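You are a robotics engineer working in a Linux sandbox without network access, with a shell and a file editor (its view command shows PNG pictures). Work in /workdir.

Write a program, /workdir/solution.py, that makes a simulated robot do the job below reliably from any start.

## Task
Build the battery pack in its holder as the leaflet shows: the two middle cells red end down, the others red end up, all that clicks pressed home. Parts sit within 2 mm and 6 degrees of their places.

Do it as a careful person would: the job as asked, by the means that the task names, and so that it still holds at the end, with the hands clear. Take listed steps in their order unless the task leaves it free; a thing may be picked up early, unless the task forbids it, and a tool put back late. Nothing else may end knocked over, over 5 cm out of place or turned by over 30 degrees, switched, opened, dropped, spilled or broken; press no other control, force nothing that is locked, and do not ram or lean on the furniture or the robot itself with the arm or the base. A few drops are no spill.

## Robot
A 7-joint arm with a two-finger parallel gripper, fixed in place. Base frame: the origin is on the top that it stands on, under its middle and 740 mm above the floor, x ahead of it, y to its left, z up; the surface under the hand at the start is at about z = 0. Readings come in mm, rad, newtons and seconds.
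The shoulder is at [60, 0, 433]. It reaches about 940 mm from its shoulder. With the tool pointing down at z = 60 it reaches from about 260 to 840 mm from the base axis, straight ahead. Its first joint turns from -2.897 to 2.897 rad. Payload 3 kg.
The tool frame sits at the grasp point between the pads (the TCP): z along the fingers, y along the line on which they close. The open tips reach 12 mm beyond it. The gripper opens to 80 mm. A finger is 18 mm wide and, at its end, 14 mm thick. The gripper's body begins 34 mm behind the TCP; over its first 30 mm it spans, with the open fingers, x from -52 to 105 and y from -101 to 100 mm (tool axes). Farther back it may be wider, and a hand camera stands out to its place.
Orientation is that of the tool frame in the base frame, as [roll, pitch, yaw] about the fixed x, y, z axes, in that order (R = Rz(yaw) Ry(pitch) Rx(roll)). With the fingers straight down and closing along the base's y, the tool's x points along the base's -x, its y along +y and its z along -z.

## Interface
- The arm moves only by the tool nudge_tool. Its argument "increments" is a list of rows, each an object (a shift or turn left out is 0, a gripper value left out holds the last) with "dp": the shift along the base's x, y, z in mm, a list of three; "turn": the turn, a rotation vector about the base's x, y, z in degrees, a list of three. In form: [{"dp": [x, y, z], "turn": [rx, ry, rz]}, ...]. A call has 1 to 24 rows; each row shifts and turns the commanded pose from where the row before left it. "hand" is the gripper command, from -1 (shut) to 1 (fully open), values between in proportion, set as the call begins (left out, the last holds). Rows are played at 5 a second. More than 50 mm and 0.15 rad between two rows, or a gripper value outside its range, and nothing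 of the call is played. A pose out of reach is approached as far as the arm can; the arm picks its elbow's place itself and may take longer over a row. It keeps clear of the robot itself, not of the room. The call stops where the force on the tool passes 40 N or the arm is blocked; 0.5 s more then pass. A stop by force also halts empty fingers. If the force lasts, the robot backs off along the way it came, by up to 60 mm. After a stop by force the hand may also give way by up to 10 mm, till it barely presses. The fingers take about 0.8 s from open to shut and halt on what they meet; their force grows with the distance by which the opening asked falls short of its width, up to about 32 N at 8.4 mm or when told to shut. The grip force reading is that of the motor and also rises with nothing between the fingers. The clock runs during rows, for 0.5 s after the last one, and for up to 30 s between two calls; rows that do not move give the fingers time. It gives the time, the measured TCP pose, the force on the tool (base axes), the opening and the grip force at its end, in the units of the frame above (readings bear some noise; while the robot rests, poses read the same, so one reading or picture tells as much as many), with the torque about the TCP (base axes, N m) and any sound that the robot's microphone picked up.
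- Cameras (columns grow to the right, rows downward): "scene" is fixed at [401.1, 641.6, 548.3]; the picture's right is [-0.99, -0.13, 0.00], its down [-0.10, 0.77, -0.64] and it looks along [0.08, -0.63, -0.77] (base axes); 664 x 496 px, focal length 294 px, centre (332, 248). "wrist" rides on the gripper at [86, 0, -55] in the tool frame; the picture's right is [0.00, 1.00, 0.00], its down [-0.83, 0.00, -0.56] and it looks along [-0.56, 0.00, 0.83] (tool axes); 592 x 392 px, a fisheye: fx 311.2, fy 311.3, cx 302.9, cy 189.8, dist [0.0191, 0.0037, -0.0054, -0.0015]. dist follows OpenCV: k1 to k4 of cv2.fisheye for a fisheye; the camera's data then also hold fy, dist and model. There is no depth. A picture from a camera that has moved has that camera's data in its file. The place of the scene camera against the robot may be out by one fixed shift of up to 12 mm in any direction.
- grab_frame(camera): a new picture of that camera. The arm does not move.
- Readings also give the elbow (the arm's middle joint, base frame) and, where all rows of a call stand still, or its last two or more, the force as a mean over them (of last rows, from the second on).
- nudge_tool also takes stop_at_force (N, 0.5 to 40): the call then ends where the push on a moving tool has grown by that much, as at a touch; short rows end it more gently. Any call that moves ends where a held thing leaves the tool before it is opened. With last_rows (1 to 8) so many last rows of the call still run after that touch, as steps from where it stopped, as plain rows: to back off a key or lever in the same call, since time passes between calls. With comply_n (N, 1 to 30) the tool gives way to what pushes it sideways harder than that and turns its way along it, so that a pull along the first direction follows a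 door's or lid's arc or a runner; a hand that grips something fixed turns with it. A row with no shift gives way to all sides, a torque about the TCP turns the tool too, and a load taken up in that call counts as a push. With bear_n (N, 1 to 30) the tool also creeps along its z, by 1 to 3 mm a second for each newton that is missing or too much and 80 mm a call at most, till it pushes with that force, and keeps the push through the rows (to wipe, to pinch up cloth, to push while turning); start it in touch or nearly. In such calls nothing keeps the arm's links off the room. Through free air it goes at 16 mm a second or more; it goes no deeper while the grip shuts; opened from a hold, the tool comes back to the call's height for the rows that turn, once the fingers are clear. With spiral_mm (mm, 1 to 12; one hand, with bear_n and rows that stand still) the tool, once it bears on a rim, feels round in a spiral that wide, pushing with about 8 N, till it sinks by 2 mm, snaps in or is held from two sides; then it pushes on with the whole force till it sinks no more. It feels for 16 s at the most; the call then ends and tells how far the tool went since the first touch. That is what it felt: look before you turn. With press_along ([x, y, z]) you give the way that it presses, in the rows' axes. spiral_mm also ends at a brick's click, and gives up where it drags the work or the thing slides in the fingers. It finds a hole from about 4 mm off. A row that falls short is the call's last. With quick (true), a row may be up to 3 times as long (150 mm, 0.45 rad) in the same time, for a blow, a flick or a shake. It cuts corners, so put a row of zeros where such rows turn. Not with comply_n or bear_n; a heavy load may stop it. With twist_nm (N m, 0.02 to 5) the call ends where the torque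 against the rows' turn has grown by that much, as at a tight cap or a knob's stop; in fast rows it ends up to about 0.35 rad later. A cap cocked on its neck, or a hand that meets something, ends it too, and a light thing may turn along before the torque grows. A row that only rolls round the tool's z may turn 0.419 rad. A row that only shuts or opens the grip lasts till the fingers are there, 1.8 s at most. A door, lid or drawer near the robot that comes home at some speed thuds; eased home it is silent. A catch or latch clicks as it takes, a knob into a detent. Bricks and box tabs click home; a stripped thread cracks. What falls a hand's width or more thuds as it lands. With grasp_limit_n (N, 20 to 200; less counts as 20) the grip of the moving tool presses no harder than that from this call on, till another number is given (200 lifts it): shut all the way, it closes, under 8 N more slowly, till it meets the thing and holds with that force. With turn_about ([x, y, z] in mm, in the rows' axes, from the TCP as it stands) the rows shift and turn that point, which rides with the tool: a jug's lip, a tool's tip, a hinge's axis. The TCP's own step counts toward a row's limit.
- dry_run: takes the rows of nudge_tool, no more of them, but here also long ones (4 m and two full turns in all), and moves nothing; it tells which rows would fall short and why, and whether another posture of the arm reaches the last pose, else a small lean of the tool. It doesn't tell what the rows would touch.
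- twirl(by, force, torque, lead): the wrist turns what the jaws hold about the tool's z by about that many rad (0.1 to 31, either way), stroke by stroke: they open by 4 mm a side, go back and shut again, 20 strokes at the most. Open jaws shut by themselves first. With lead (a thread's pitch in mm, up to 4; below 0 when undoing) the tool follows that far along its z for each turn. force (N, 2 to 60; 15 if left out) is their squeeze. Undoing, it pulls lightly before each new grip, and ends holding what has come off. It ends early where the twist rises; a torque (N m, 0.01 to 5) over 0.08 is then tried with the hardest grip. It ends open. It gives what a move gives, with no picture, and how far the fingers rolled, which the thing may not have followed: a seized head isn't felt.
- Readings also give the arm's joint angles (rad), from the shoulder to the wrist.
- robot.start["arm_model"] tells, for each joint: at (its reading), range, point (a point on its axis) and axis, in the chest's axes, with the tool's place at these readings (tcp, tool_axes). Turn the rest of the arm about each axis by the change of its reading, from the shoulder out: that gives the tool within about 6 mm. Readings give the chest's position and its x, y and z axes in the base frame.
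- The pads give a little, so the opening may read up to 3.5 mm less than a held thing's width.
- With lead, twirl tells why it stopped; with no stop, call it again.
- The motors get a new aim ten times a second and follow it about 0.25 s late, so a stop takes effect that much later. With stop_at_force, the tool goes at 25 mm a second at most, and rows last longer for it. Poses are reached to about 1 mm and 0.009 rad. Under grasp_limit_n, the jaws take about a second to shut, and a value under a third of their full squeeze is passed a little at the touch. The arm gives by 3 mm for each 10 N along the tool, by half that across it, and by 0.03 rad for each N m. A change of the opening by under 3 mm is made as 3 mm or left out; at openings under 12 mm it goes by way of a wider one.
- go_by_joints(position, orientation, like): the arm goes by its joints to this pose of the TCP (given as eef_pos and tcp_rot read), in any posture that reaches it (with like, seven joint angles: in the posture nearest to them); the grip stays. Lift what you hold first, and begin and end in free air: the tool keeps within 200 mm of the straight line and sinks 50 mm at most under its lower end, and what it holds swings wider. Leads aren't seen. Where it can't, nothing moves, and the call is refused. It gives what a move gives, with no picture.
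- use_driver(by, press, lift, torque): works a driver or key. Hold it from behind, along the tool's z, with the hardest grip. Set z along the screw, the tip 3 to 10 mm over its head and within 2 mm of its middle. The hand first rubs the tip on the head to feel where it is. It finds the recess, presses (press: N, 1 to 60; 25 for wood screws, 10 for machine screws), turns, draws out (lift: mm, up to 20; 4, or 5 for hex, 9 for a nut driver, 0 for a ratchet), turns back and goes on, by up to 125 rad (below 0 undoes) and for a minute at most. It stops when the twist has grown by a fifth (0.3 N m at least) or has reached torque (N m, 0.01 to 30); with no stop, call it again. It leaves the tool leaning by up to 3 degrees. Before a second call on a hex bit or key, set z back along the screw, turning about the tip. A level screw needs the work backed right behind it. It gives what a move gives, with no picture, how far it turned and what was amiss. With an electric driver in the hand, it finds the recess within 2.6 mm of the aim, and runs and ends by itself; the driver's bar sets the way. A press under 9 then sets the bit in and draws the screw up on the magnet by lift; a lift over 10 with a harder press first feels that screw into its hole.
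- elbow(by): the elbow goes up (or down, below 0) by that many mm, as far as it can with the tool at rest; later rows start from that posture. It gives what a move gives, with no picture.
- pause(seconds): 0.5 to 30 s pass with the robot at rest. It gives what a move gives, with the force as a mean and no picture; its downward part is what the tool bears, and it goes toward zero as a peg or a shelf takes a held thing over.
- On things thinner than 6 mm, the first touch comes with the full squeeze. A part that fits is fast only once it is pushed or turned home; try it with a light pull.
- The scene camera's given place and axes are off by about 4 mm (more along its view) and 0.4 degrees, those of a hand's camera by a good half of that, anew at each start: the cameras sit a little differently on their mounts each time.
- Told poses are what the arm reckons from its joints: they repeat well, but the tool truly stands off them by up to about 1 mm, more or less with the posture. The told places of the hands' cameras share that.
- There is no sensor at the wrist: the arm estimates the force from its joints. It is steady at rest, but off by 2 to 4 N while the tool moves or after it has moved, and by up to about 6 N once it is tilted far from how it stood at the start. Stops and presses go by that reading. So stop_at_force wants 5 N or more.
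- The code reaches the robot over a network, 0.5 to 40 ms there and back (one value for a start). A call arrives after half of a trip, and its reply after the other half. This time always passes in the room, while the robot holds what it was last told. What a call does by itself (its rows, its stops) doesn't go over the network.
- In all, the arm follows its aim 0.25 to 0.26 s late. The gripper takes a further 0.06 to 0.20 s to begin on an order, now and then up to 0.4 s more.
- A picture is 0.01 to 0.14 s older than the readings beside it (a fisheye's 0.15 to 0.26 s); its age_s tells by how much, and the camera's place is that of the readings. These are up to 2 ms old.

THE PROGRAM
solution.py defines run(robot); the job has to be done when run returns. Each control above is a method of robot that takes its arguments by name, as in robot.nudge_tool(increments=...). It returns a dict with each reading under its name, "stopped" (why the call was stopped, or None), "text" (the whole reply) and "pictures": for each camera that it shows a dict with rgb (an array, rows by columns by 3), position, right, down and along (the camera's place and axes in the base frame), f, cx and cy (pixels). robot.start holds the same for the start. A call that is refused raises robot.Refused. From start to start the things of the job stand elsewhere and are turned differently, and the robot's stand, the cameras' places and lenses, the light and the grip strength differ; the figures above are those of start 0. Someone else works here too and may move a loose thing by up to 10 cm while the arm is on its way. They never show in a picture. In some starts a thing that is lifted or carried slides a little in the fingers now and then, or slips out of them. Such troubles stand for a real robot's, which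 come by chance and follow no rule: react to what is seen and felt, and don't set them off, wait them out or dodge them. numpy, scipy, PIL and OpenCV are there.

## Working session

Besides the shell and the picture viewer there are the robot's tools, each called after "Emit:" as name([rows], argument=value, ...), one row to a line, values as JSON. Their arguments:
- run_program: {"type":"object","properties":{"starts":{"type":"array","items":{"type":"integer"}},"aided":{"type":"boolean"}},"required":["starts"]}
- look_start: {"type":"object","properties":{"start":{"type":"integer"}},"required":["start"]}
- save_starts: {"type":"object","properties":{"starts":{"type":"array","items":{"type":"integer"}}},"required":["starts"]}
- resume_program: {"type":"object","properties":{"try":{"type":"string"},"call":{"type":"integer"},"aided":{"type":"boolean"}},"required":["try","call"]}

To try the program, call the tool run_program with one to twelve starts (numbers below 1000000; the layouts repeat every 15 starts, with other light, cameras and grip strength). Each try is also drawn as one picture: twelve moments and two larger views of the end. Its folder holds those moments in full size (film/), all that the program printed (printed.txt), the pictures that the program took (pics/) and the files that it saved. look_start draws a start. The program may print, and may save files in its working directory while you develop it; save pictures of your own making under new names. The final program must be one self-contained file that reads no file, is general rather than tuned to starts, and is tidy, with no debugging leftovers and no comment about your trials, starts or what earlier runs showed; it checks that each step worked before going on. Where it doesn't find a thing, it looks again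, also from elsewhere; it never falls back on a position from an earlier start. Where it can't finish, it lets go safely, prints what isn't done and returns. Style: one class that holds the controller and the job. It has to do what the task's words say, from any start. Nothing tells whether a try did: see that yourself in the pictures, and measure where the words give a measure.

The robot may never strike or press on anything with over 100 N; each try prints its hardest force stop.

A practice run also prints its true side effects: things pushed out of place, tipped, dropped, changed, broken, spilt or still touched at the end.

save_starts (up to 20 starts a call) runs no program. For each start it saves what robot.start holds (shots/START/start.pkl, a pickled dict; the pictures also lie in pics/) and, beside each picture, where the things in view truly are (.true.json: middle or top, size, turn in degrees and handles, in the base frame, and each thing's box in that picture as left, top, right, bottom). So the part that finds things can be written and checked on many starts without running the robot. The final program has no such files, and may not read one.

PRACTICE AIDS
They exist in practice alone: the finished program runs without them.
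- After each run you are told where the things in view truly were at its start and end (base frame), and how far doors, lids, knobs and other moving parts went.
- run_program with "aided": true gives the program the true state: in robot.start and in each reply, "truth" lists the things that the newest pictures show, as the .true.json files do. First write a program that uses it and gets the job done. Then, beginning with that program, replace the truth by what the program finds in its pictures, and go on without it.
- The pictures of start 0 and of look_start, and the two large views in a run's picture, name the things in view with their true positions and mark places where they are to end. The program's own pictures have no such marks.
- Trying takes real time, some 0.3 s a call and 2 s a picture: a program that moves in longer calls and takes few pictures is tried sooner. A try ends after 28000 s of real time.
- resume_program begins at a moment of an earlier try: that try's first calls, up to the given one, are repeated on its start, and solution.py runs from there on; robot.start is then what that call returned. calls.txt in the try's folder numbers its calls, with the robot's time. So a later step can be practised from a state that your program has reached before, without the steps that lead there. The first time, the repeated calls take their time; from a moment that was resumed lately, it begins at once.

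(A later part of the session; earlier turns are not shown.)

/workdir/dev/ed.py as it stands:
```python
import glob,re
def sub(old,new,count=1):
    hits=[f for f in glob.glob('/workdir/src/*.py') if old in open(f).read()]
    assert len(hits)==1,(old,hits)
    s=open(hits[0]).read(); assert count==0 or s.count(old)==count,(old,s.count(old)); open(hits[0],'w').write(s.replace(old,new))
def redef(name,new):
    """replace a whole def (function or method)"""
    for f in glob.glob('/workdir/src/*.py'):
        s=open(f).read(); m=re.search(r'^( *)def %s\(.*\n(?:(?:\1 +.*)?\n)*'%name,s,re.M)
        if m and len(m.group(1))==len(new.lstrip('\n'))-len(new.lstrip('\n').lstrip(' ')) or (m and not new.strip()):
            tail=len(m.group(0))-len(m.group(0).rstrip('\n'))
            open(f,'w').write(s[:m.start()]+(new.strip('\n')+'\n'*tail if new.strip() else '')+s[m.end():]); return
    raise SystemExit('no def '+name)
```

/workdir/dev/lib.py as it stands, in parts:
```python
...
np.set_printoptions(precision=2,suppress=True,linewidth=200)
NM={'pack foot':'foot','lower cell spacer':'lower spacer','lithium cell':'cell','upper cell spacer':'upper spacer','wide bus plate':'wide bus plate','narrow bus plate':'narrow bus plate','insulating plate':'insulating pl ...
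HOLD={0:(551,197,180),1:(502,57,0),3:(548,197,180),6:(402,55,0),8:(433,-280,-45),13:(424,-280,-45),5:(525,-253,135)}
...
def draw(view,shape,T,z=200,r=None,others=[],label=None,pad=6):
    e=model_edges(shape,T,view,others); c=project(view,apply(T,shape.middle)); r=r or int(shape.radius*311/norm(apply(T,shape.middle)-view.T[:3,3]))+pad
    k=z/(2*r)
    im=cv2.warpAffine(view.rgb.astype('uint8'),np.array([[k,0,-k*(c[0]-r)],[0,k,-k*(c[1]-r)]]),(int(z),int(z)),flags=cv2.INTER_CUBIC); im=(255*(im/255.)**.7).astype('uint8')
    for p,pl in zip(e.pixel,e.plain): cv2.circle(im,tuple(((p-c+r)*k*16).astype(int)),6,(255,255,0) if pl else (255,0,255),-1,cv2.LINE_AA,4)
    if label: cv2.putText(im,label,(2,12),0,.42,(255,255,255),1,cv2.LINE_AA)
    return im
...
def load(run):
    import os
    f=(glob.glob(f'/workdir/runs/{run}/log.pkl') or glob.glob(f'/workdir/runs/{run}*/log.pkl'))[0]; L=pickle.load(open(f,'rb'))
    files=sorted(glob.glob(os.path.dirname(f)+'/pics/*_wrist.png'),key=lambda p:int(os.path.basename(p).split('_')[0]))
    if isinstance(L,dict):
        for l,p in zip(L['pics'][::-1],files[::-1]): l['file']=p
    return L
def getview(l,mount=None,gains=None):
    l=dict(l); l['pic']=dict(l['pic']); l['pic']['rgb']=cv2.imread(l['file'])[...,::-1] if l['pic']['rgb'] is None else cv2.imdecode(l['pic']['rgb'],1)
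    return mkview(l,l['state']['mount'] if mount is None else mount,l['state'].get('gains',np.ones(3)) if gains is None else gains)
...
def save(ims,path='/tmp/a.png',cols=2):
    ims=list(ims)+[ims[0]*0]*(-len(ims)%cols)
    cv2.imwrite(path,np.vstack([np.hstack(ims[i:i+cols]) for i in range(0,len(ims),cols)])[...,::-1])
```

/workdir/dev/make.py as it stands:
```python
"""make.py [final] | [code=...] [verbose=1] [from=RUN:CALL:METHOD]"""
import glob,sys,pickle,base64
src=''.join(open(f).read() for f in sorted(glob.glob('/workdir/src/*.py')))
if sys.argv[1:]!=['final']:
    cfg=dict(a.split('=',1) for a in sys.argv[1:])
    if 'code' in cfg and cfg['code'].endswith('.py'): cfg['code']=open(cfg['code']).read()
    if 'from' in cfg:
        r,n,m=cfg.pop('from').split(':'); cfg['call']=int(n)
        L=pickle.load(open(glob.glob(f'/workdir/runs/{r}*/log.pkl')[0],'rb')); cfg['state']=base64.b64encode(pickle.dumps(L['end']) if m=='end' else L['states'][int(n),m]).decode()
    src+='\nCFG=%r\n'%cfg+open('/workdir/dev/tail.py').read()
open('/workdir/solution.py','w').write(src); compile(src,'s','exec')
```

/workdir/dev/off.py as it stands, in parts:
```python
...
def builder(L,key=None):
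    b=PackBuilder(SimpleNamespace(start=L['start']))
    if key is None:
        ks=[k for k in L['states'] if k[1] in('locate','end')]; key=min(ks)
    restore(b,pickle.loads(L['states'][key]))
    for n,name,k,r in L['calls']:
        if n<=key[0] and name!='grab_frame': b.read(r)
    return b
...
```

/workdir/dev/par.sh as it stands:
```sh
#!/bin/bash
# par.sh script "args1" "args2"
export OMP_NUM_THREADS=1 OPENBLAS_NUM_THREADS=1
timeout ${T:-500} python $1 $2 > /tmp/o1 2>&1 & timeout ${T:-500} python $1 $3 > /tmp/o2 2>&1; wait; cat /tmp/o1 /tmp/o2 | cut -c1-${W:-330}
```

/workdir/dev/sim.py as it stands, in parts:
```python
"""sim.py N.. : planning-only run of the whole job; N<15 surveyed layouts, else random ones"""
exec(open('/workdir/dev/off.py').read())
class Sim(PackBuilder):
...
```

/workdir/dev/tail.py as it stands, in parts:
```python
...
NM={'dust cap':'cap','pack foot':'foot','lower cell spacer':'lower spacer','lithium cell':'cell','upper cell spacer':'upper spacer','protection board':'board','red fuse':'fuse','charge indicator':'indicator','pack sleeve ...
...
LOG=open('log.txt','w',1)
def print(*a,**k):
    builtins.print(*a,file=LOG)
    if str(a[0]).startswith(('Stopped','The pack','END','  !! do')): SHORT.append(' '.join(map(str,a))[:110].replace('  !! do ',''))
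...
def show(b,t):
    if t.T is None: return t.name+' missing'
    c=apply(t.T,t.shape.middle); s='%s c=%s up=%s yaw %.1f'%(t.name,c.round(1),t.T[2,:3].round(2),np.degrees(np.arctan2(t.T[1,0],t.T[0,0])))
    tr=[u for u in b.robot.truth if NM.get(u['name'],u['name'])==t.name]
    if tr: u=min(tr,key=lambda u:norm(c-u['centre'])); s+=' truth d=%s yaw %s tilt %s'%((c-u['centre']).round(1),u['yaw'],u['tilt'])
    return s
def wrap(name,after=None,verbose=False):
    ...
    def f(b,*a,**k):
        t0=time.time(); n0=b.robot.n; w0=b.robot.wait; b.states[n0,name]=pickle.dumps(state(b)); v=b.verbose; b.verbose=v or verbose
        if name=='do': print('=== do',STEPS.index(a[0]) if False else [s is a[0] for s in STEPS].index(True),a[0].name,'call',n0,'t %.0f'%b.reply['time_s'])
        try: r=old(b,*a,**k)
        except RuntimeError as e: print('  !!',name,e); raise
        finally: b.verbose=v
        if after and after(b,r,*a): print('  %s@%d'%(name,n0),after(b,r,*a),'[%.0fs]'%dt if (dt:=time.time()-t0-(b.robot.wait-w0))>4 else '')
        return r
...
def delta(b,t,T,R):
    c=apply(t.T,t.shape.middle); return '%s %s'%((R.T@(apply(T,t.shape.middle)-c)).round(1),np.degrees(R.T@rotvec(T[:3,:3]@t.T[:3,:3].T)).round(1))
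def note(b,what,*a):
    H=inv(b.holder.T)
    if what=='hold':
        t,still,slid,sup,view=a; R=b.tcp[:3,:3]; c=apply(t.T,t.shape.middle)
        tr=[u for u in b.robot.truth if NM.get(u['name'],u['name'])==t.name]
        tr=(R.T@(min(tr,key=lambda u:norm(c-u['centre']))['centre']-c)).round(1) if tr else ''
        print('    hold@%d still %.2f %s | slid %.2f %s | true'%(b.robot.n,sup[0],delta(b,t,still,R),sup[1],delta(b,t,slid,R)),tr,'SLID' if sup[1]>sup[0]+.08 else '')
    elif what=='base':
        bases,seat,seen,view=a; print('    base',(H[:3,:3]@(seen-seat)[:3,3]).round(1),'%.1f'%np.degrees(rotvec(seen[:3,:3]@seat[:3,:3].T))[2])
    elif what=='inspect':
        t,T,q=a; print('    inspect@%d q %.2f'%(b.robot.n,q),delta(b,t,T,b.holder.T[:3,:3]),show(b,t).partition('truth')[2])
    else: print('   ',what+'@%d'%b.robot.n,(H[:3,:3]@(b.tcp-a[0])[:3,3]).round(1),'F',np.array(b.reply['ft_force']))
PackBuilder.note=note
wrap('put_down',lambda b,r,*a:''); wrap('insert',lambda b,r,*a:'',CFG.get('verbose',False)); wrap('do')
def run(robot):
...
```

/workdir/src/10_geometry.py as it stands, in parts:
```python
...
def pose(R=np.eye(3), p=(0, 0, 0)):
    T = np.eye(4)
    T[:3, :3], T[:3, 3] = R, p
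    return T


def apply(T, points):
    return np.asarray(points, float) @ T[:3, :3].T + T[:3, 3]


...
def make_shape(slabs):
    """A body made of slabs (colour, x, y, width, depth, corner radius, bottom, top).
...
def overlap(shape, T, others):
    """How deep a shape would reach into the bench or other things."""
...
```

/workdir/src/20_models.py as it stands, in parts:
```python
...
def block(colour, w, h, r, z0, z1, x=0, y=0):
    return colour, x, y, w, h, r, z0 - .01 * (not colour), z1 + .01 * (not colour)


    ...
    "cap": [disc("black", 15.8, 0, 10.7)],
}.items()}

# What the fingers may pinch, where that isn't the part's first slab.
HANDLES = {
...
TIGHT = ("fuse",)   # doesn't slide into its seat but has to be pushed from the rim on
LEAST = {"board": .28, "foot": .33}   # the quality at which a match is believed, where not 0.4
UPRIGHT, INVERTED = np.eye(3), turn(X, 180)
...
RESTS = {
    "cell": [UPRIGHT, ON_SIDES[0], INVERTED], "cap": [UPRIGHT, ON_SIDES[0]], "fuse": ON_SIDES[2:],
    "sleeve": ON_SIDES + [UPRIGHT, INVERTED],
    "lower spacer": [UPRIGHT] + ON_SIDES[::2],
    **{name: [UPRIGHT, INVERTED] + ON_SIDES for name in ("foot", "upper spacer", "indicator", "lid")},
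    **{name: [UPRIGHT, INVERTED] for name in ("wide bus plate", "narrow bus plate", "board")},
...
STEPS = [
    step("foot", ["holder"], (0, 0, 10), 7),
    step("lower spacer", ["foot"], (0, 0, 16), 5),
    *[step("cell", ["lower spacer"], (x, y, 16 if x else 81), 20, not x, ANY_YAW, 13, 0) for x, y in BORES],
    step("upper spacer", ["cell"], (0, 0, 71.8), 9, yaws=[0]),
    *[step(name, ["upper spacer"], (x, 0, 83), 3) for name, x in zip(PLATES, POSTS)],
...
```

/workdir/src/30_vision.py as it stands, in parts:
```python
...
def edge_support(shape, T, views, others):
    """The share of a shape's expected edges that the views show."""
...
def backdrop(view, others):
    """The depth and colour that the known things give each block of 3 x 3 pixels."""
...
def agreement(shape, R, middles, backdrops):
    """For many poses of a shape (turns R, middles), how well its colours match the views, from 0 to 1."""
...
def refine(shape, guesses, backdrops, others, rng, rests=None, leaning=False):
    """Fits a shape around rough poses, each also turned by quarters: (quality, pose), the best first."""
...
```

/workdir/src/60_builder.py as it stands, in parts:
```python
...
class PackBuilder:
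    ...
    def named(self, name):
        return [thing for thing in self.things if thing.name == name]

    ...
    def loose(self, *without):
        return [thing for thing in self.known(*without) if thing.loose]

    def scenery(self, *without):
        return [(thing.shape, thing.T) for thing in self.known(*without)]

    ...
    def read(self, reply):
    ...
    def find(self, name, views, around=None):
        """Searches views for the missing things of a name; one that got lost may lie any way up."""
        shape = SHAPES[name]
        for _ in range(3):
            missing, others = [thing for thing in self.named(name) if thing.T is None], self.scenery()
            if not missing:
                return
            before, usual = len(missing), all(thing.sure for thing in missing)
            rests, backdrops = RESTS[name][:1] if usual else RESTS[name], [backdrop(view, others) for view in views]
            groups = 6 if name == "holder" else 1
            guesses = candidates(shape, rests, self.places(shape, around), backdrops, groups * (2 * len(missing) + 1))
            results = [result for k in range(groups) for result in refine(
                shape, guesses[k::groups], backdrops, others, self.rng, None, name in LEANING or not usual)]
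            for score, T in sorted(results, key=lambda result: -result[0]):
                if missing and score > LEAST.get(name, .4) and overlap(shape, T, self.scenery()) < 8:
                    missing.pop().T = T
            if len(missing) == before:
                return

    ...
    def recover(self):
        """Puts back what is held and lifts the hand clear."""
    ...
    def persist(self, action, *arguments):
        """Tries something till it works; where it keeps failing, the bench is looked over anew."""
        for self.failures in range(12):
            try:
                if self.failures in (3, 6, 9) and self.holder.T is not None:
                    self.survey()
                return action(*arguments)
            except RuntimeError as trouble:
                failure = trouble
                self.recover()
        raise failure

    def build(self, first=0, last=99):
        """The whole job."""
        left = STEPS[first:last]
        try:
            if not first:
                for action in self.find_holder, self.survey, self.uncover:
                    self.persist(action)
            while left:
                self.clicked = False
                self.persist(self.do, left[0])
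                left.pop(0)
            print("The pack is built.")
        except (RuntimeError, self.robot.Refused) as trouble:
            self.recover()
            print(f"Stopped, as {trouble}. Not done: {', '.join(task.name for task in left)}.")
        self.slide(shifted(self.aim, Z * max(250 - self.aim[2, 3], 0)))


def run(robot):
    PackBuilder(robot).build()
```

```bash
cd /workdir && cat > /tmp/id.py <<'E'
exec(open('/workdir/dev/off.py').read())
L=load('028_start56')
ns=[l['n'] for l in L['pics']]
keys=sorted(k for k in L['states'] if k[1]=='search' and k[0]>160)
ims=[]
for key in keys[int(sys.argv[1])::2][:7]:
    b=builder(L,key); t=b.named('lower spacer')[0]
    ls=[l for l in L['pics'] if l['n']<=key[0]][-2:]
    views=[getview(l) for l in ls]
    if t.T is None: print(key,'none'); continue
    c=apply(t.T,t.shape.middle); others=b.scenery(t)
    res=refine(t.shape,[t.T],[backdrop(v,others) for v in views],others,b.rng,RESTS[t.name],True)
    q,T=res[0]; bd=[backdrop(v,others) for v in views]
    print(key,c,'q %.2f'%q,apply(T,t.shape.middle),T[2,:3],'col %.2f edge %.2f overlap %.1f'%(agreement(t.shape,T[None,:3,:3],apply(T,t.shape.middle)[None],bd)[0],edge_support(t.shape,T,views,others),overlap(t.shape,T,others)),flush=True)
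    ims+=[draw(v,t.shape,T,z=280,others=others) for v in views]
save(ims[:8],'/tmp/a%s.png'%sys.argv[1],4)
E
T=400 dev/par.sh /tmp/id.py 0 1
```

```text
(192, 'search') [ 530.33 -249.11   28.03] q 0.46 [ 530.47 -248.38   27.42] [0.  0.1 1. ] col 0.71 edge 0.69 overlap 3.6
(275, 'search') [ 530.53 -248.78   27.75] q 0.46 [ 530.47 -248.1    27.42] [-0.    0.1   0.99] col 0.71 edge 0.70 overlap 3.6
(417, 'search') [ 225.43 -169.07   19.81] q 0.41 [ 217.74 -166.51   11.39] [0. 0. 1.] col 0.83 edge 0.50 overlap 1.1
(584, 'search') [ 224.04 -169.2    19.29] q 0.39 [ 219.15 -167.36   13.77] [ 0. -0.  1.] col 0.81 edge 0.48 overlap 2.5
(672, 'search') [ 530.45 -249.01   28.28] q 0.44 [ 530.57 -248.14   27.71] [ 0.   -0.1   0.99] col 0.71 edge 0.68 overlap 3.3
(755, 'search') [ 530.61 -248.65   28.33] q 0.44 [ 530.47 -248.19   27.56] [0.   0.1  0.99] col 0.71 edge 0.68 overlap 3.5
(839, 'search') [ 530.26 -248.88   27.95] q 0.45 [ 530.51 -248.3    27.49] [0.   0.1  0.99] col 0.70 edge 0.69 overlap 3.6
(234, 'search') [ 530.11 -248.97   28.19] q 0.45 [ 530.58 -248.16   27.59] [0.   0.1  0.99] col 0.71 edge 0.68 overlap 3.5
(318, 'search') [ 219.1  -171.     14.42] q 0.38 [ 218.51 -166.95   12.57] [-0.  0.  1.] col 0.82 edge 0.46 overlap 1.9
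(542, 'search') [ 530.16 -248.6    27.64] q 0.43 [ 530.59 -248.19   27.57] [0.   0.11 0.99] col 0.70 edge 0.67 overlap 3.5
(628, 'search') [ 530.49 -248.55   27.34] q 0.46 [ 530.26 -248.2    27.7 ] [-0.  -0.1  1. ] col 0.71 edge 0.69 overlap 3.4
(713, 'search') [ 530.47 -248.83   28.29] q 0.44 [ 530.4  -248.24   27.6 ] [ 0.   -0.1   0.99] col 0.70 edge 0.67 overlap 3.4
(797, 'search') [ 530.58 -248.79   28.73] q 0.43 [ 530.53 -248.16   27.68] [ 0.   -0.1   0.99] col 0.69 edge 0.67 overlap 3.4
(945, 'search') [ 232.22 -168.34   24.84] q 0.41 [ 216.86 -165.96   10.22] [0. 0. 1.] col 0.83 edge 0.49 overlap 1.1
```

View /tmp/a0.png

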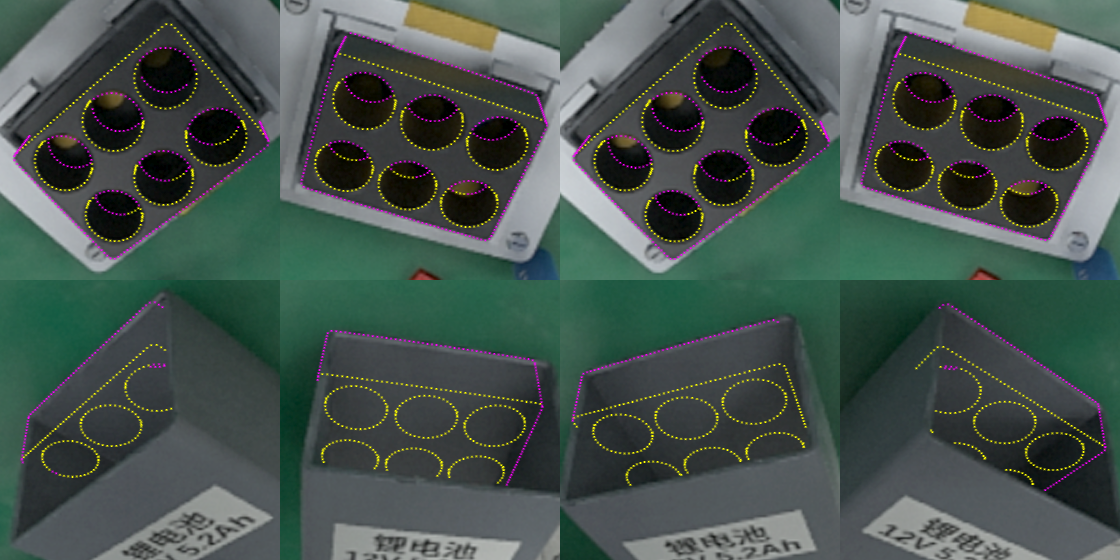

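```bash
cd /workdir && cp -r src /tmp/src_ctx8 && timeout 60 python - <<'E'
exec(open('/workdir/dev/ed.py').read())
sub('''LEAST = {"board": .28, "foot": .33}   #''','''LEAST = {"board": .28, "foot": .33, "lower spacer": .35}   #''')
sub('''# What the fingers may pinch, where''','''FILLED_SLEEVE = make_shape([block("slate", 74, 56, 2, 0, 73)])   # its dark inside passes for a black part

# What the fingers may pinch, where''')
sub('''}.items()}

FILLED''','''}.items()}
FILLED''')
sub('''            for score, T in sorted(results, key=lambda result: -result[0]):
                if missing and score > LEAST.get(name, .4) and overlap(shape, T, self.scenery()) < 8:
''','''            filled = [(FILLED_SLEEVE, thing.T) for thing in self.loose() if thing.name == "sleeve"]
            for score, T in sorted(results, key=lambda result: -result[0]):
                if missing and score > LEAST.get(name, .4) and overlap(shape, T, self.scenery() + filled) < 8:
''')
import re
f='/workdir/src/60_builder.py'; s=open(f).read()
s,n=re.subn(r'^ +self\.note\(.*\)\n','',s,flags=re.M); print(n)
open(f,'w').write(s)
sub('''    def build(self, first=0, last=99):
        """The whole job."""
        left = STEPS[first:last]
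        try:
            if not first:
                for action in self.find_holder, self.survey, self.uncover:
                    self.persist(action)
''','''    def build(self):
        """The whole job."""
        left = list(STEPS)
        try:
            for action in self.find_holder, self.survey, self.uncover:
                self.persist(action)
''')
sub('''            except RuntimeError as trouble:
                failure = trouble
                self.recover()
        raise failure''','''            except (RuntimeError, ValueError, self.robot.Refused) as trouble:
                failure = trouble
                self.recover()
        raise RuntimeError(failure)''')
sub('''        except (RuntimeError, self.robot.Refused) as trouble:
            self.recover()
            print(''','''        except RuntimeError as trouble:
            self.recover()
            print(''')
f='/workdir/dev/tail.py'; s=open(f).read()
a,b=s.index('def note(b,what'),s.index("wrap('put_down'")
s=s[:a]+'''def watch(name,text):
    old=getattr(PackBuilder,name)
    def f(b,*a,**k):
        t=b.held or (a[0] if hasattr(a[0],'shape') and hasattr(a[0],'loose') else None); before=None if t is None or t.T is None else t.T.copy()
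        r=old(b,*a,**k); print('    %s@%d'%(name,b.robot.n),text(b,r,t,before,*a)); return r
    setattr(PackBuilder,name,f)
def true_off(b,t,R):
    c=apply(t.T,t.shape.middle); tr=[u for u in b.robot.truth if NM.get(u['name'],u['name'])==t.name]
    return (R.T@(min(tr,key=lambda u:norm(c-u['centre']))['centre']-c)).round(1) if tr else ''
def moved(b,t,before,R): return delta(b,SimpleNamespace(T=before,shape=t.shape),t.T,R)
watch('check_hold',lambda b,r,t,T,v:'sup %.2f %s true %s'%(edge_support(t.shape,t.T,[v],b.scenery(t)),moved(b,t,T,b.tcp[:3,:3]),true_off(b,t,b.tcp[:3,:3])))
watch('line_up',lambda b,r,t,T,task,seat:'base %s'%(b.holder.T[:3,:3].T@(r@t.in_hand-seat)[:3,3]).round(1))
watch('sink',lambda b,r,t,T,task,goal:'%s %s F %s'%(r,(b.holder.T[:3,:3].T@(b.tcp-goal)[:3,3]).round(1),b.force))
watch('push',lambda b,r,t,T,goal,force:'%s F %s clicked %s'%((b.holder.T[:3,:3].T@(b.tcp-goal)[:3,3]).round(1),b.force,b.clicked))
watch('inspect',lambda b,r,t,T,_:'%s %s'%(moved(b,t,T,b.holder.T[:3,:3]),show(b,t).partition('truth')[2]))
'''+s[b:]
s=s.replace("except RuntimeError as e: print('  !!',name,e); raise","except RuntimeError as e: print('  !!',name,e); raise\n        except ValueError as e: print('  !!',name,'VALUE',e); traceback.print_exc(file=LOG); raise")
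s=s.replace("def run(robot):\n    spy","def steps(b,first,last=99):\n    for task in STEPS[first:last]: b.clicked=False; b.persist(b.do,task)\ndef run(robot):\n    spy")
open(f,'w').write(s)
E
python dev/make.py && grep -n "note" src/*.py; cat dev/sim.py | head -60
cat > /tmp/id2.py <<'E'
exec(open('/workdir/dev/off.py').read())
L=load('028_start56'); b=builder(L,(417,'search')); t=b.named('lower spacer')[0]; s=b.named('sleeve')[0]
for T in (t.T,)+tuple(pose(t.T[:3,:3],np.array(c)-t.T[:3,:3]@t.shape.middle) for c in ([217.7,-166.5,11.4],[232,-168,24.8],[219,-171,14.4])): print(overlap(t.shape,T,[(FILLED_SLEEVE,s.T)]))
E
timeout 100 python /tmp/id2.py
```

```text
7
"""sim.py N.. : planning-only run of the whole job; N<15 surveyed layouts, else random ones"""
exec(open('/workdir/dev/off.py').read())
class Sim(PackBuilder):
    log=[]; n=0
    def note(s,*a): pass
    def call(s,control,**k):
        s.n+=1; q=s.q; T=s.cmd; op=s.opening
        if control=='go_by_joints':
            path=np.linspace(q,k['like'],20); q=np.array(k['like']); T=forward(s.arm,q[None])[0][0]; P=forward(s.arm,path)[0]
            r=s.room(P,10.).min()
            if r<4 and s.held is None or not s.arm_clear(path,-10).all(): s.log.append('TIGHT(%.0f,%d)'%(r,s.arm_clear(path).all()))
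        elif control=='nudge_tool':
            for row in k['increments']:
                T=nudged(T,np.r_[row['dp'],np.radians(row.get('turn',[0,0,0]))],T[:3,3])
            (q,),ok=inverse(s.arm,T[None],q)
            if not ok[0]: s.log.append('SHORT%s%s'%(T[:3,3].round(),q.round(2) if VERB else ''))
            if 'hand' in k: op=max((k['hand']+1)*40,s.want); s.want=0
        s.cmd=T; s.read({'joint angles':q,'gripper_width':op,'tcp_rot':Rotation.from_matrix(T[:3,:3]).as_euler('xyz'),'eef_pos':T[:3,3],'stopped':None,'ft_force':[0,0,0],'gripper_force':5})
    def look(s): return SimpleNamespace(T=s.tcp@pose(np.c_[Y,np.cross(SIGHT,Y),SIGHT],CAMERA))
    def locate(s,t):
        c=apply(t.T,t.shape.middle); s.views=s.look_twice(c) if LOOK else []
        if any(norm(v.T[:3,3]-c)>240 for v in s.views): s.log.append('FAR(%s)'%t.name)
    def inspect(s,t): pass
    def survey(s,*a): pass
    def check_hold(s,v): return 0
    def line_up(s,task,seat): return seat@inv(s.held.in_hand)
    def sink(s,task,goal): s.slide(shifted(goal,Z*task.early)); return True
    def press(s,*a): PackBuilder.press(s,*a); return 0
    def grip(s,o,**k):
        if s.plan and o<s.plan.width-2.5: s.want=s.plan.width; s.plan=None
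        return PackBuilder.grip(s,o,**k)
    def pick(s,t,p):
        s.plan=p; PackBuilder.pick(s,t,p); s.lifts+=1
        if VERB: print('  pick',t.name,t.origin[:3,3].round(),ptext(SimpleNamespace(T=t.origin),p),'->',p.place[:3,3].round(),p.place[2,:3].round())
    def put_down(s,place):
        t=s.held; PackBuilder.put_down(s,place); t.T=shifted(place,-Z*bottom(t.shape,place)) if place is not t.origin else place; s.log.append(t.name.replace(' ','_')[:8])
    def persist(s,action,*a):
        try: return action(*a)
        except RuntimeError as e: s.log.append('!!'+str(e)); s.fail=True; s.failed=pickle.dumps(dict(things=[{k:v for k,v in vars(t).items() if k!='shape'} for t in s.things],mount=s.mount,bench=s.bench,held=[]))
        s.held=None; s.slide(shifted(s.aim,Z*100))
        if a:
            t=s.choose(a[0]); t.T,t.loose=s.holder.T@a[0].seat,False
fit=lambda shape,T,*a,**k:T
quality=lambda *a:1; backdrop=lambda *a:None
LOOK='look' in sys.argv; VERB='v' in sys.argv
def scatter(b,rng):
    H=b.holder.T; placed=[t for t in b.things if t.name in('plinth','holder','leaflet','bin')]
    def put(t,R,z=0,on=None):
        for _ in range(3000):
            p=apply(H,[rng.uniform(-410,410),rng.uniform(-190,200),0])*[1,1,0] if on is None else on.T[:3,3]*[1,1,0]+rng.uniform(-1,1,3)*(on.shape.high-on.shape.low)*[.4,.4,0]
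            Q=turn(Z,rng.uniform(0,360) if t.name not in('rack','tray') else rng.uniform(-25,25)+180*rng.integers(2))
            Q=(H[:3,:3]@Q if t.name in('rack','tray') else Q)@R; T=pose(Q,p-Q@t.shape.middle); T=shifted(T,-Z*bottom(t.shape,T)); pts=apply(T,t.shape.skin)
            if not 190<norm(p)<(900 if t.name not in('rack','tray') else 830) or (pts[:,0]<160).any() and (abs(pts[:,1]-42)<180).any(): continue
            if on is not None:
                for z in range(0,90):
                    if overlap(t.shape,shifted(T,Z*z),[(on.shape,on.T)])<.3: break
                T=shifted(T,Z*z); pts=pts+Z*z
            if all(u is on or cKDTree(apply(u.T,u.shape.skin)[:,:2]).query(pts[:,:2])[0].min()>(14 if u.name!='plinth' else 2) and distance(u.shape,apply(inv(u.T),pts)).min()>1 for u in placed):
                t.T=T; placed.append(t); return
        raise SystemExit('no place '+t.name)
25.501177120363675
22.095800742637238
25.507916848254958
25.095855645240967
```

Emit:
run_program(starts=[60,61,62,63,64,65,66,67,68,69,72,74], aided=true)

```text
start 60: the program ran to its end; ended at 1797 s after 1286 calls; force stops 0; side effects: none; picture: runs/029_start60/film.png
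truly, at the start (base frame, mm): pack foot middle [352.0, 339.0, 6.0], turned -97.0 degrees; lower cell spacer middle [408.0, 38.0, 10.0], turned 15.0 degrees; lithium cell middle [862.0, 174.0, 33.0], turned -168.0 degrees; lithium cell middle [786.0, -3.0, 33.0], turned 28.0 degrees; lithium cell middle [777.0, 173.0, 37.0], turned 146.0 degrees; lithium cell middle [615.0, 65.0, 33.0], turned 169.0 degrees; lithium cell middle [432.0, 339.0, 33.0], turned 39.0 degrees; lithium cell middle [747.0, 43.0, 33.0], turned -130.0 degrees; upper cell spacer middle [131.0, 317.0, 7.0], turned -93.0 degrees; wide bus plate middle [573.0, 369.0, 8.0], turned -78.0 degrees; narrow bus plate middle [488.0, 106.0, 8.0], turned 104.0 degrees; insulating plate middle [814.0, 277.0, 18.0], turned 174.0 degrees; protection board middle [472.0, 197.0, 14.0], turned 32.0 degrees; red fuse middle [566.0, 278.0, 3.0], turned 165.0 degrees; charge indicator middle [704.0, 35.0, 7.0], turned -36.0 degrees; pack sleeve middle [225.0, 161.0, 28.0], turned 151.0 degrees
truly, at the end (base frame, mm): pack foot middle [550.0, 195.0, 15.0], turned -180.0 degrees; pack sleeve middle [550.0, 195.0, 58.0], turned 1.0 degrees; pack lid middle [550.0, 195.0, 106.0], turned -179.0 degrees; dust cap middle [550.0, 195.0, 122.0], turned 42.0 degrees; parts board middle [755.0, 283.0, 8.0], turned 174.0 degrees; cell board middle [777.0, 147.0, 8.0], turned 180.0 degrees; leaflet middle [492.0, -153.0, 133.0], turned -174.0 degrees
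The pack is built. | END calls 1286 real 2539 wait 1781 sim 1797

start 61: the program ran to its end; ended at 1607 s after 1124 calls; force stops 0; side effects: none; picture: runs/029_start61/film.png
truly, at the start (base frame, mm): pack foot middle [628.0, -116.0, 6.0], turned 77.0 degrees; lower cell spacer middle [725.0, 196.0, 10.0], turned 10.0 degrees; lithium cell middle [236.0, 83.0, 37.0], turned 47.0 degrees; lithium cell middle [271.0, 254.0, 33.0], turned 156.0 degrees; lithium cell middle [282.0, 97.0, 37.0], turned -17.0 degrees; lithium cell middle [267.0, 146.0, 37.0], turned -7.0 degrees; lithium cell middle [423.0, -80.0, 33.0], turned -41.0 degrees; lithium cell middle [467.0, 173.0, 33.0], turned 16.0 degrees; upper cell spacer middle [877.0, 122.0, 7.0], turned -14.0 degrees; wide bus plate middle [512.0, -116.0, 8.0], turned -157.0 degrees; narrow bus plate middle [797.0, -28.0, 8.0], turned -49.0 degrees; insulating plate middle [225.0, -3.0, 18.0], turned -1.0 degrees; protection board middle [468.0, 59.0, 21.0], turned 170.0 degrees; red fuse middle [587.0, -13.0, 3.0], turned -18.0 degrees; charge indicator middle [393.0, 267.0, 7.0], turned 112.0 degrees; pack sleeve middle [567.0, 174.0, 28.0], turned -39.0 degrees
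truly, at the end (base frame, mm): pack foot middle [500.0, 55.0, 15.0], turned 0.0 degrees; pack sleeve middle [500.0, 55.0, 58.0], turned -1.0 degrees; pack lid middle [500.0, 55.0, 106.0], turned -1.0 degrees; dust cap middle [500.0, 55.0, 122.0], turned 41.0 degrees; parts board middle [284.0, -5.0, 8.0], turned -1.0 degrees; cell board middle [274.0, 122.0, 8.0], turned 17.0 degrees; leaflet middle [503.0, 402.0, 133.0], turned 1.0 degrees
The pack is built. | END calls 1124 real 2638 wait 1871 sim 1607

start 62: the program ran to its end; ended at 1649 s after 1149 calls; force stops 0; side effects: none; picture: runs/029_start62/film.png
truly, at the start (base frame, mm): pack foot middle [475.0, -2.0, 6.0], turned 173.0 degrees; lower cell spacer middle [212.0, -45.0, 10.0], turned 36.0 degrees; lithium cell middle [905.0, -96.0, 33.0], turned -93.0 degrees; lithium cell middle [802.0, -189.0, 37.0], turned -167.0 degrees; lithium cell middle [754.0, -136.0, 37.0], turned 145.0 degrees; lithium cell middle [753.0, -301.0, 33.0], turned 80.0 degrees; lithium cell middle [643.0, -120.0, 33.0], turned -35.0 degrees; lithium cell middle [546.0, -284.0, 33.0], turned 165.0 degrees; upper cell spacer middle [95.0, -221.0, 7.0], turned -82.0 degrees; wide bus plate middle [694.0, -283.0, 8.0], turned -175.0 degrees; narrow bus plate middle [203.0, -282.0, 8.0], turned 156.0 degrees; insulating plate middle [811.0, -47.0, 18.0], turned 168.0 degrees; protection board middle [855.0, -249.0, 5.0], turned 72.0 degrees; red fuse middle [596.0, -212.0, 3.0], turned 159.0 degrees; charge indicator middle [406.0, -100.0, 7.0], turned 53.0 degrees; pack sleeve middle [349.0, 36.0, 28.0], turned -126.0 degrees
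truly, at the end (base frame, mm): pack foot middle [550.0, -105.0, 15.0], turned 0.0 degrees; pack sleeve middle [550.0, -105.0, 58.0], turned -180.0 degrees; pack lid middle [550.0, -105.0, 106.0], turned -180.0 degrees; dust cap middle [550.0, -105.0, 122.0], turned 178.0 degrees; cell board middle [754.0, -162.0, 8.0], turned 179.0 degrees; parts board middle [753.0, -35.0, 8.0], turned 168.0 degrees; leaflet middle [523.0, -443.0, 133.0], turned -178.0 degrees
The pack is built. | END calls 1149 real 2330 wait 1598 sim 1650

start 63: the program ran to its end; ended at 1920 s after 1334 calls; force stops 0; side effects: none; picture: runs/029_start63/film.png
truly, at the start (base frame, mm): pack foot middle [430.0, 286.0, 6.0], turned 76.0 degrees; lower cell spacer middle [322.0, 363.0, 10.0], turned -170.0 degrees; lithium cell middle [885.0, 101.0, 33.0], turned -148.0 degrees; lithium cell middle [677.0, -32.0, 33.0], turned -98.0 degrees; lithium cell middle [659.0, 151.0, 33.0], turned 43.0 degrees; lithium cell middle [745.0, 104.0, 37.0], turned 156.0 degrees; lithium cell middle [566.0, 87.0, 33.0], turned 50.0 degrees; lithium cell middle [609.0, 68.0, 33.0], turned -77.0 degrees; upper cell spacer middle [175.0, 334.0, 7.0], turned 15.0 degrees; wide bus plate middle [572.0, 342.0, 8.0], turned -149.0 degrees; narrow bus plate middle [316.0, 207.0, 8.0], turned -70.0 degrees; insulating plate middle [812.0, 287.0, 18.0], turned -168.0 degrees; protection board middle [414.0, 288.0, 15.0], turned -148.0 degrees; red fuse middle [454.0, 68.0, 14.0], turned -54.0 degrees; charge indicator middle [569.0, 42.0, 7.0], turned 65.0 degrees; pack sleeve middle [231.0, 36.0, 28.0], turned -98.0 degrees
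truly, at the end (base frame, mm): pack foot middle [550.0, 195.0, 15.0], turned 0.0 degrees; pack sleeve middle [550.0, 195.0, 58.0], turned 0.0 degrees; pack lid middle [550.0, 195.0, 106.0], turned 0.0 degrees; dust cap middle [550.0, 195.0, 122.0], turned -149.0 degrees; cell board middle [745.0, 130.0, 8.0], turned -180.0 degrees; parts board middle [754.0, 275.0, 8.0], turned -168.0 degrees; leaflet middle [419.0, -126.0, 133.0], turned 180.0 degrees
The pack is built. | END calls 1334 real 2785 wait 1903 sim 1920

start 64: the program ran to its end; ended at 1518 s after 1071 calls; force stops 0; side effects: none; picture: runs/029_start64/film.png
truly, at the start (base frame, mm): pack foot middle [434.0, 328.0, 6.0], turned -145.0 degrees; lower cell spacer middle [567.0, 360.0, 10.0], turned -24.0 degrees; lithium cell middle [830.0, 144.0, 37.0], turned -168.0 degrees; lithium cell middle [688.0, 36.0, 33.0], turned -83.0 degrees; lithium cell middle [785.0, 158.0, 37.0], turned 129.0 degrees; lithium cell middle [602.0, 28.0, 33.0], turned -172.0 degrees; lithium cell middle [454.0, 215.0, 33.0], turned 156.0 degrees; lithium cell middle [645.0, 81.0, 33.0], turned -94.0 degrees; upper cell spacer middle [165.0, 329.0, 7.0], turned 25.0 degrees; wide bus plate middle [376.0, 193.0, 8.0], turned 158.0 degrees; narrow bus plate middle [290.0, 39.0, 8.0], turned -31.0 degrees; insulating plate middle [811.0, 289.0, 18.0], turned 153.0 degrees; protection board middle [550.0, 99.0, 5.0], turned -72.0 degrees; red fuse middle [543.0, 288.0, 3.0], turned -36.0 degrees; charge indicator middle [594.0, 265.0, 7.0], turned 118.0 degrees; pack sleeve middle [282.0, 297.0, 28.0], turned 115.0 degrees
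truly, at the end (base frame, mm): pack foot middle [550.0, 195.0, 15.0], turned -180.0 degrees; pack sleeve middle [550.0, 195.0, 58.0], turned 1.0 degrees; pack lid middle [550.0, 195.0, 106.0], turned -179.0 degrees; dust cap middle [550.0, 195.0, 122.0], turned 78.0 degrees; cell board middle [777.0, 133.0, 8.0], turned 163.0 degrees; leaflet middle [557.0, -108.0, 133.0], turned 179.0 degrees; parts board middle [758.0, 316.0, 8.0], turned 153.0 degrees
The pack is built. | END calls 1071 real 2456 wait 1751 sim 1518

start 65: the program ran to its end; ended at 1670 s after 1206 calls; force stops 0; side effects: none; picture: runs/029_start65/film.png
truly, at the start (base frame, mm): pack foot middle [680.0, -171.0, 6.0], turned 169.0 degrees; lower cell spacer middle [413.0, -155.0, 10.0], turned -54.0 degrees; lithium cell middle [761.0, -466.0, 33.0], turned -99.0 degrees; lithium cell middle [499.0, -453.0, 33.0], turned -106.0 degrees; lithium cell middle [647.0, -313.0, 33.0], turned 130.0 degrees; lithium cell middle [549.0, -530.0, 33.0], turned -129.0 degrees; lithium cell middle [581.0, -196.0, 33.0], turned 107.0 degrees; lithium cell middle [383.0, -267.0, 33.0], turned -73.0 degrees; upper cell spacer middle [283.0, 95.0, 7.0], turned 139.0 degrees; wide bus plate middle [231.0, -140.0, 8.0], turned -46.0 degrees; narrow bus plate middle [539.0, -88.0, 8.0], turned 18.0 degrees; insulating plate middle [815.0, -352.0, 18.0], turned 135.0 degrees; protection board middle [464.0, -357.0, 5.0], turned 16.0 degrees; red fuse middle [468.0, -226.0, 13.0], turned 113.0 degrees; charge indicator middle [658.0, -553.0, 7.0], turned 179.0 degrees; pack sleeve middle [272.0, -58.0, 28.0], turned 155.0 degrees
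truly, at the end (base frame, mm): pack foot middle [527.0, -251.0, 15.0], turned 135.0 degrees; pack sleeve middle [527.0, -251.0, 58.0], turned 135.0 degrees; pack lid middle [527.0, -251.0, 106.0], turned -45.0 degrees; dust cap middle [527.0, -251.0, 122.0], turned 90.0 degrees; cell board middle [619.0, -435.0, 8.0], turned 135.0 degrees; parts board middle [774.0, -310.0, 8.0], turned 135.0 degrees; leaflet middle [261.0, -459.0, 133.0], turned 130.0 degrees
The pack is built. | END calls 1206 real 2473 wait 1699 sim 1670

start 66: the program ran to its end; ended at 363 s after 239 calls; force stops 0; side effects: none; picture: runs/029_start66/film.png
truly, at the start (base frame, mm): pack foot middle [651.0, -42.0, 6.0], turned -30.0 degrees; lower cell spacer middle [548.0, -99.0, 10.0], turned -27.0 degrees; lithium cell middle [292.0, -136.0, 33.0], turned 109.0 degrees; lithium cell middle [209.0, 245.0, 33.0], turned 30.0 degrees; lithium cell middle [332.0, -131.0, 33.0], turned -62.0 degrees; lithium cell middle [325.0, 228.0, 33.0], turned 109.0 degrees; lithium cell middle [451.0, -76.0, 33.0], turned 8.0 degrees; lithium cell middle [394.0, 223.0, 33.0], turned -82.0 degrees; upper cell spacer middle [878.0, 153.0, 7.0], turned -142.0 degrees; wide bus plate middle [560.0, 168.0, 8.0], turned 62.0 degrees; narrow bus plate middle [464.0, 141.0, 8.0], turned 16.0 degrees; insulating plate middle [228.0, -7.0, 18.0], turned 3.0 degrees; protection board middle [580.0, 204.0, 6.0], turned -117.0 degrees; red fuse middle [647.0, -61.0, 11.0], turned 60.0 degrees; charge indicator middle [195.0, 95.0, 7.0], turned 41.0 degrees; pack sleeve middle [876.0, -45.0, 28.0], turned -176.0 degrees
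truly, at the end (base frame, mm): pack foot middle [651.0, -42.0, 6.0], turned -30.0 degrees; lower cell spacer middle [548.0, -99.0, 10.0], turned -27.0 degrees; lithium cell middle [292.0, -136.0, 33.0], turned 109.0 degrees; lithium cell middle [209.0, 245.0, 33.0], turned 30.0 degrees; lithium cell middle [332.0, -131.0, 33.0], turned -62.0 degrees; lithium cell middle [325.0, 228.0, 33.0], turned 109.0 degrees; lithium cell middle [451.0, -76.0, 33.0], turned 8.0 degrees; lithium cell middle [394.0, 223.0, 33.0], turned -82.0 degrees; upper cell spacer middle [878.0, 153.0, 7.0], turned -142.0 degrees; wide bus plate middle [560.0, 168.0, 8.0], turned 62.0 degrees; narrow bus plate middle [464.0, 141.0, 8.0], turned 16.0 degrees; insulating plate middle [228.0, -7.0, 18.0], turned 3.0 degrees; protection board middle [580.0, 204.0, 6.0], turned -117.0 degrees; red fuse middle [643.0, -48.0, 9.0], turned -166.0 degrees; charge indicator middle [195.0, 95.0, 7.0], turned 41.0 degrees; pack sleeve middle [876.0, -45.0, 28.0], turned -176.0 degrees
Stopped, as no way was found to take the fuse. Not done: foot, lower spacer, cell, cell, cell, cell, cell, cel | END calls 239 real 756 wait 252 sim 363

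start 67: the program ran to its end; ended at 2264 s after 1696 calls; force stops 1, the hardest at 40 N; side effects: none; picture: runs/029_start67/film.png
truly, at the start (base frame, mm): pack foot middle [550.0, 51.0, 6.0], turned -93.0 degrees; lower cell spacer middle [242.0, 15.0, 10.0], turned -54.0 degrees; lithium cell middle [818.0, -131.0, 33.0], turned -51.0 degrees; lithium cell middle [907.0, -97.0, 33.0], turned 129.0 degrees; lithium cell middle [706.0, -161.0, 37.0], turned 140.0 degrees; lithium cell middle [701.0, -212.0, 37.0], turned 150.0 degrees; lithium cell middle [542.0, -239.0, 33.0], turned -124.0 degrees; lithium cell middle [738.0, -285.0, 33.0], turned 61.0 degrees; upper cell spacer middle [137.0, -205.0, 7.0], turned 50.0 degrees; wide bus plate middle [439.0, -194.0, 8.0], turned 114.0 degrees; narrow bus plate middle [442.0, 44.0, 8.0], turned -46.0 degrees; insulating plate middle [809.0, -40.0, 18.0], turned -180.0 degrees; protection board middle [579.0, 39.0, 16.0], turned -169.0 degrees; red fuse middle [551.0, -145.0, 13.0], turned -93.0 degrees; charge indicator middle [452.0, -47.0, 7.0], turned 103.0 degrees; pack sleeve middle [260.0, -154.0, 28.0], turned -174.0 degrees
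truly, at the end (base frame, mm): pack foot middle [550.0, -105.0, 15.0], turned -180.0 degrees; pack sleeve middle [550.0, -105.0, 58.0], turned -1.0 degrees; pack lid middle [550.0, -105.0, 106.0], turned 180.0 degrees; dust cap middle [550.0, -105.0, 122.0], turned -101.0 degrees; cell board middle [704.0, -187.0, 8.0], turned 174.0 degrees; parts board middle [750.0, -40.0, 8.0], turned 180.0 degrees; leaflet middle [590.0, -440.0, 133.0], turned -173.0 degrees
The pack is built. | END calls 1696 real 3016 wait 2127 sim 2264

start 68: the program ran to its end; ended at 1547 s after 1104 calls; force stops 0; side effects: none; picture: runs/029_start68/film.png
truly, at the start (base frame, mm): pack foot middle [598.0, -502.0, 6.0], turned 97.0 degrees; lower cell spacer middle [776.0, -327.0, 10.0], turned 63.0 degrees; lithium cell middle [272.0, -121.0, 33.0], turned -15.0 degrees; lithium cell middle [405.0, -6.0, 33.0], turned -127.0 degrees; lithium cell middle [315.0, -104.0, 37.0], turned -77.0 degrees; lithium cell middle [350.0, -66.0, 37.0], turned -67.0 degrees; lithium cell middle [328.0, -414.0, 33.0], turned 50.0 degrees; lithium cell middle [486.0, -141.0, 33.0], turned 151.0 degrees; upper cell spacer middle [400.0, -432.0, 7.0], turned -133.0 degrees; wide bus plate middle [539.0, -286.0, 8.0], turned 17.0 degrees; narrow bus plate middle [419.0, -176.0, 8.0], turned -19.0 degrees; insulating plate middle [199.0, -142.0, 18.0], turned -45.0 degrees; protection board middle [348.0, -266.0, 13.0], turned -110.0 degrees; red fuse middle [290.0, -325.0, 3.0], turned -71.0 degrees; charge indicator middle [507.0, -449.0, 7.0], turned -99.0 degrees; pack sleeve middle [700.0, -553.0, 28.0], turned 35.0 degrees
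truly, at the end (base frame, mm): pack foot middle [428.0, -279.0, 15.0], turned -45.0 degrees; pack sleeve middle [428.0, -279.0, 58.0], turned -44.0 degrees; pack lid middle [428.0, -279.0, 106.0], turned -45.0 degrees; dust cap middle [428.0, -279.0, 122.0], turned -162.0 degrees; parts board middle [240.0, -184.0, 8.0], turned -45.0 degrees; cell board middle [333.0, -85.0, 8.0], turned -43.0 degrees; leaflet middle [555.0, 38.0, 133.0], turned -44.0 degrees
The pack is built. | END calls 1104 real 2357 wait 1623 sim 1547

start 69: the program ran to its end; ended at 1654 s after 936 calls; force stops 0; side effects: none; picture: runs/029_start69/film.png
truly, at the start (base frame, mm): pack foot middle [442.0, 72.0, 6.0], turned -66.0 degrees; lower cell spacer middle [372.0, -34.0, 10.0], turned 16.0 degrees; lithium cell middle [695.0, -423.0, 33.0], turned -12.0 degrees; lithium cell middle [585.0, -573.0, 33.0], turned -150.0 degrees; lithium cell middle [594.0, -293.0, 33.0], turned -153.0 degrees; lithium cell middle [480.0, -396.0, 33.0], turned -74.0 degrees; lithium cell middle [511.0, -145.0, 33.0], turned 24.0 degrees; lithium cell middle [433.0, -320.0, 33.0], turned 35.0 degrees; upper cell spacer middle [284.0, 108.0, 7.0], turned -45.0 degrees; wide bus plate middle [247.0, -65.0, 8.0], turned 26.0 degrees; narrow bus plate middle [182.0, -34.0, 8.0], turned 142.0 degrees; insulating plate middle [774.0, -280.0, 18.0], turned 127.0 degrees; protection board middle [589.0, -154.0, 5.0], turned -54.0 degrees; red fuse middle [517.0, -264.0, 13.0], turned -89.0 degrees; charge indicator middle [381.0, -249.0, 7.0], turned -163.0 degrees; pack sleeve middle [317.0, -153.0, 28.0], turned -113.0 degrees
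truly, at the end (base frame, mm): pack foot middle [378.0, 133.0, 6.0], turned -55.0 degrees; lower cell spacer middle [372.0, -34.0, 10.0], turned 16.0 degrees; lithium cell middle [695.0, -423.0, 33.0], turned -12.0 degrees; lithium cell middle [585.0, -573.0, 33.0], turned -150.0 degrees; lithium cell middle [323.0, -250.0, 33.0], turned 2.0 degrees; lithium cell middle [549.0, -47.0, 33.0], turned -66.0 degrees; lithium cell middle [511.0, -145.0, 33.0], turned 24.0 degrees; lithium cell middle [493.0, -13.0, 33.0], turned 74.0 degrees; upper cell spacer middle [284.0, 108.0, 7.0], turned -45.0 degrees; wide bus plate middle [247.0, -65.0, 8.0], turned 26.0 degrees; narrow bus plate middle [182.0, -34.0, 8.0], turned 142.0 degrees; insulating plate middle [774.0, -280.0, 18.0], turned 127.0 degrees; protection board middle [589.0, -154.0, 5.0], turned -54.0 degrees; red fuse middle [534.0, -283.0, 13.0], turned -115.0 degrees; charge indicator middle [381.0, -249.0, 7.0], turned -163.0 degrees; pack sleeve middle [317.0, -153.0, 28.0], turned -113.0 degrees
Stopped, as the foot would not go in. Not done: foot, lower spacer, cell, cell, cell, cell, cell, cell, upper  | END calls 936 real 2113 wait 1524 sim 1654

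start 72: the program ran to its end; ended at 1815 s after 1278 calls; force stops 0; side effects: none; picture: runs/029_start72/film.png
truly, at the start (base frame, mm): pack foot middle [339.0, -22.0, 6.0], turned 49.0 degrees; lower cell spacer middle [615.0, -124.0, 10.0], turned -129.0 degrees; lithium cell middle [631.0, -566.0, 33.0], turned -160.0 degrees; lithium cell middle [698.0, -527.0, 33.0], turned 34.0 degrees; lithium cell middle [645.0, -249.0, 33.0], turned 50.0 degrees; lithium cell middle [531.0, -367.0, 33.0], turned 104.0 degrees; lithium cell middle [647.0, -192.0, 33.0], turned 166.0 degrees; lithium cell middle [490.0, -399.0, 33.0], turned 27.0 degrees; upper cell spacer middle [271.0, 99.0, 7.0], turned -54.0 degrees; wide bus plate middle [209.0, -97.0, 8.0], turned 89.0 degrees; narrow bus plate middle [442.0, -102.0, 8.0], turned -137.0 degrees; insulating plate middle [762.0, -414.0, 18.0], turned 136.0 degrees; protection board middle [567.0, -286.0, 19.0], turned -26.0 degrees; red fuse middle [761.0, -251.0, 3.0], turned -44.0 degrees; charge indicator middle [552.0, -160.0, 7.0], turned -103.0 degrees; pack sleeve middle [494.0, -41.0, 28.0], turned 147.0 degrees
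truly, at the end (base frame, mm): pack foot middle [527.0, -251.0, 15.0], turned 135.0 degrees; pack sleeve middle [527.0, -251.0, 58.0], turned 135.0 degrees; pack lid middle [527.0, -251.0, 106.0], turned 135.0 degrees; dust cap middle [527.0, -251.0, 122.0], turned -154.0 degrees; cell board middle [619.0, -435.0, 8.0], turned 135.0 degrees; parts board middle [720.0, -372.0, 8.0], turned 136.0 degrees; leaflet middle [312.0, -511.0, 133.0], turned 151.0 degrees
The pack is built. | END calls 1278 real 2547 wait 1746 sim 1815

start 74: the program ran to its end; ended at 1520 s after 1085 calls; force stops 0; side effects: none; picture: runs/029_start74/film.png
truly, at the start (base frame, mm): pack foot middle [257.0, 150.0, 6.0], turned 177.0 degrees; lower cell spacer middle [373.0, 181.0, 10.0], turned -134.0 degrees; lithium cell middle [867.0, 135.0, 33.0], turned -170.0 degrees; lithium cell middle [827.0, 26.0, 33.0], turned -145.0 degrees; lithium cell middle [734.0, 153.0, 37.0], turned 151.0 degrees; lithium cell middle [772.0, 9.0, 33.0], turned 162.0 degrees; lithium cell middle [613.0, 126.0, 33.0], turned 125.0 degrees; lithium cell middle [681.0, 28.0, 33.0], turned -82.0 degrees; upper cell spacer middle [391.0, 314.0, 7.0], turned -78.0 degrees; wide bus plate middle [457.0, 208.0, 8.0], turned 81.0 degrees; narrow bus plate middle [490.0, 72.0, 8.0], turned -24.0 degrees; insulating plate middle [839.0, 257.0, 18.0], turned 175.0 degrees; protection board middle [595.0, 59.0, 5.0], turned 164.0 degrees; red fuse middle [584.0, 294.0, 3.0], turned 168.0 degrees; charge indicator middle [700.0, 370.0, 7.0], turned 158.0 degrees; pack sleeve middle [284.0, 47.0, 28.0], turned -108.0 degrees
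truly, at the end (base frame, mm): pack foot middle [550.0, 196.0, 15.0], turned -180.0 degrees; pack sleeve middle [550.0, 196.0, 58.0], turned 1.0 degrees; pack lid middle [550.0, 196.0, 106.0], turned 0.0 degrees; dust cap middle [550.0, 196.0, 122.0], turned 9.0 degrees; cell board middle [736.0, 128.0, 8.0], turned -175.0 degrees; parts board middle [781.0, 262.0, 8.0], turned 175.0 degrees; leaflet middle [562.0, -133.0, 133.0], turned -175.0 degrees
The pack is built. | END calls 1085 real 2341 wait 1554 sim 1520
```

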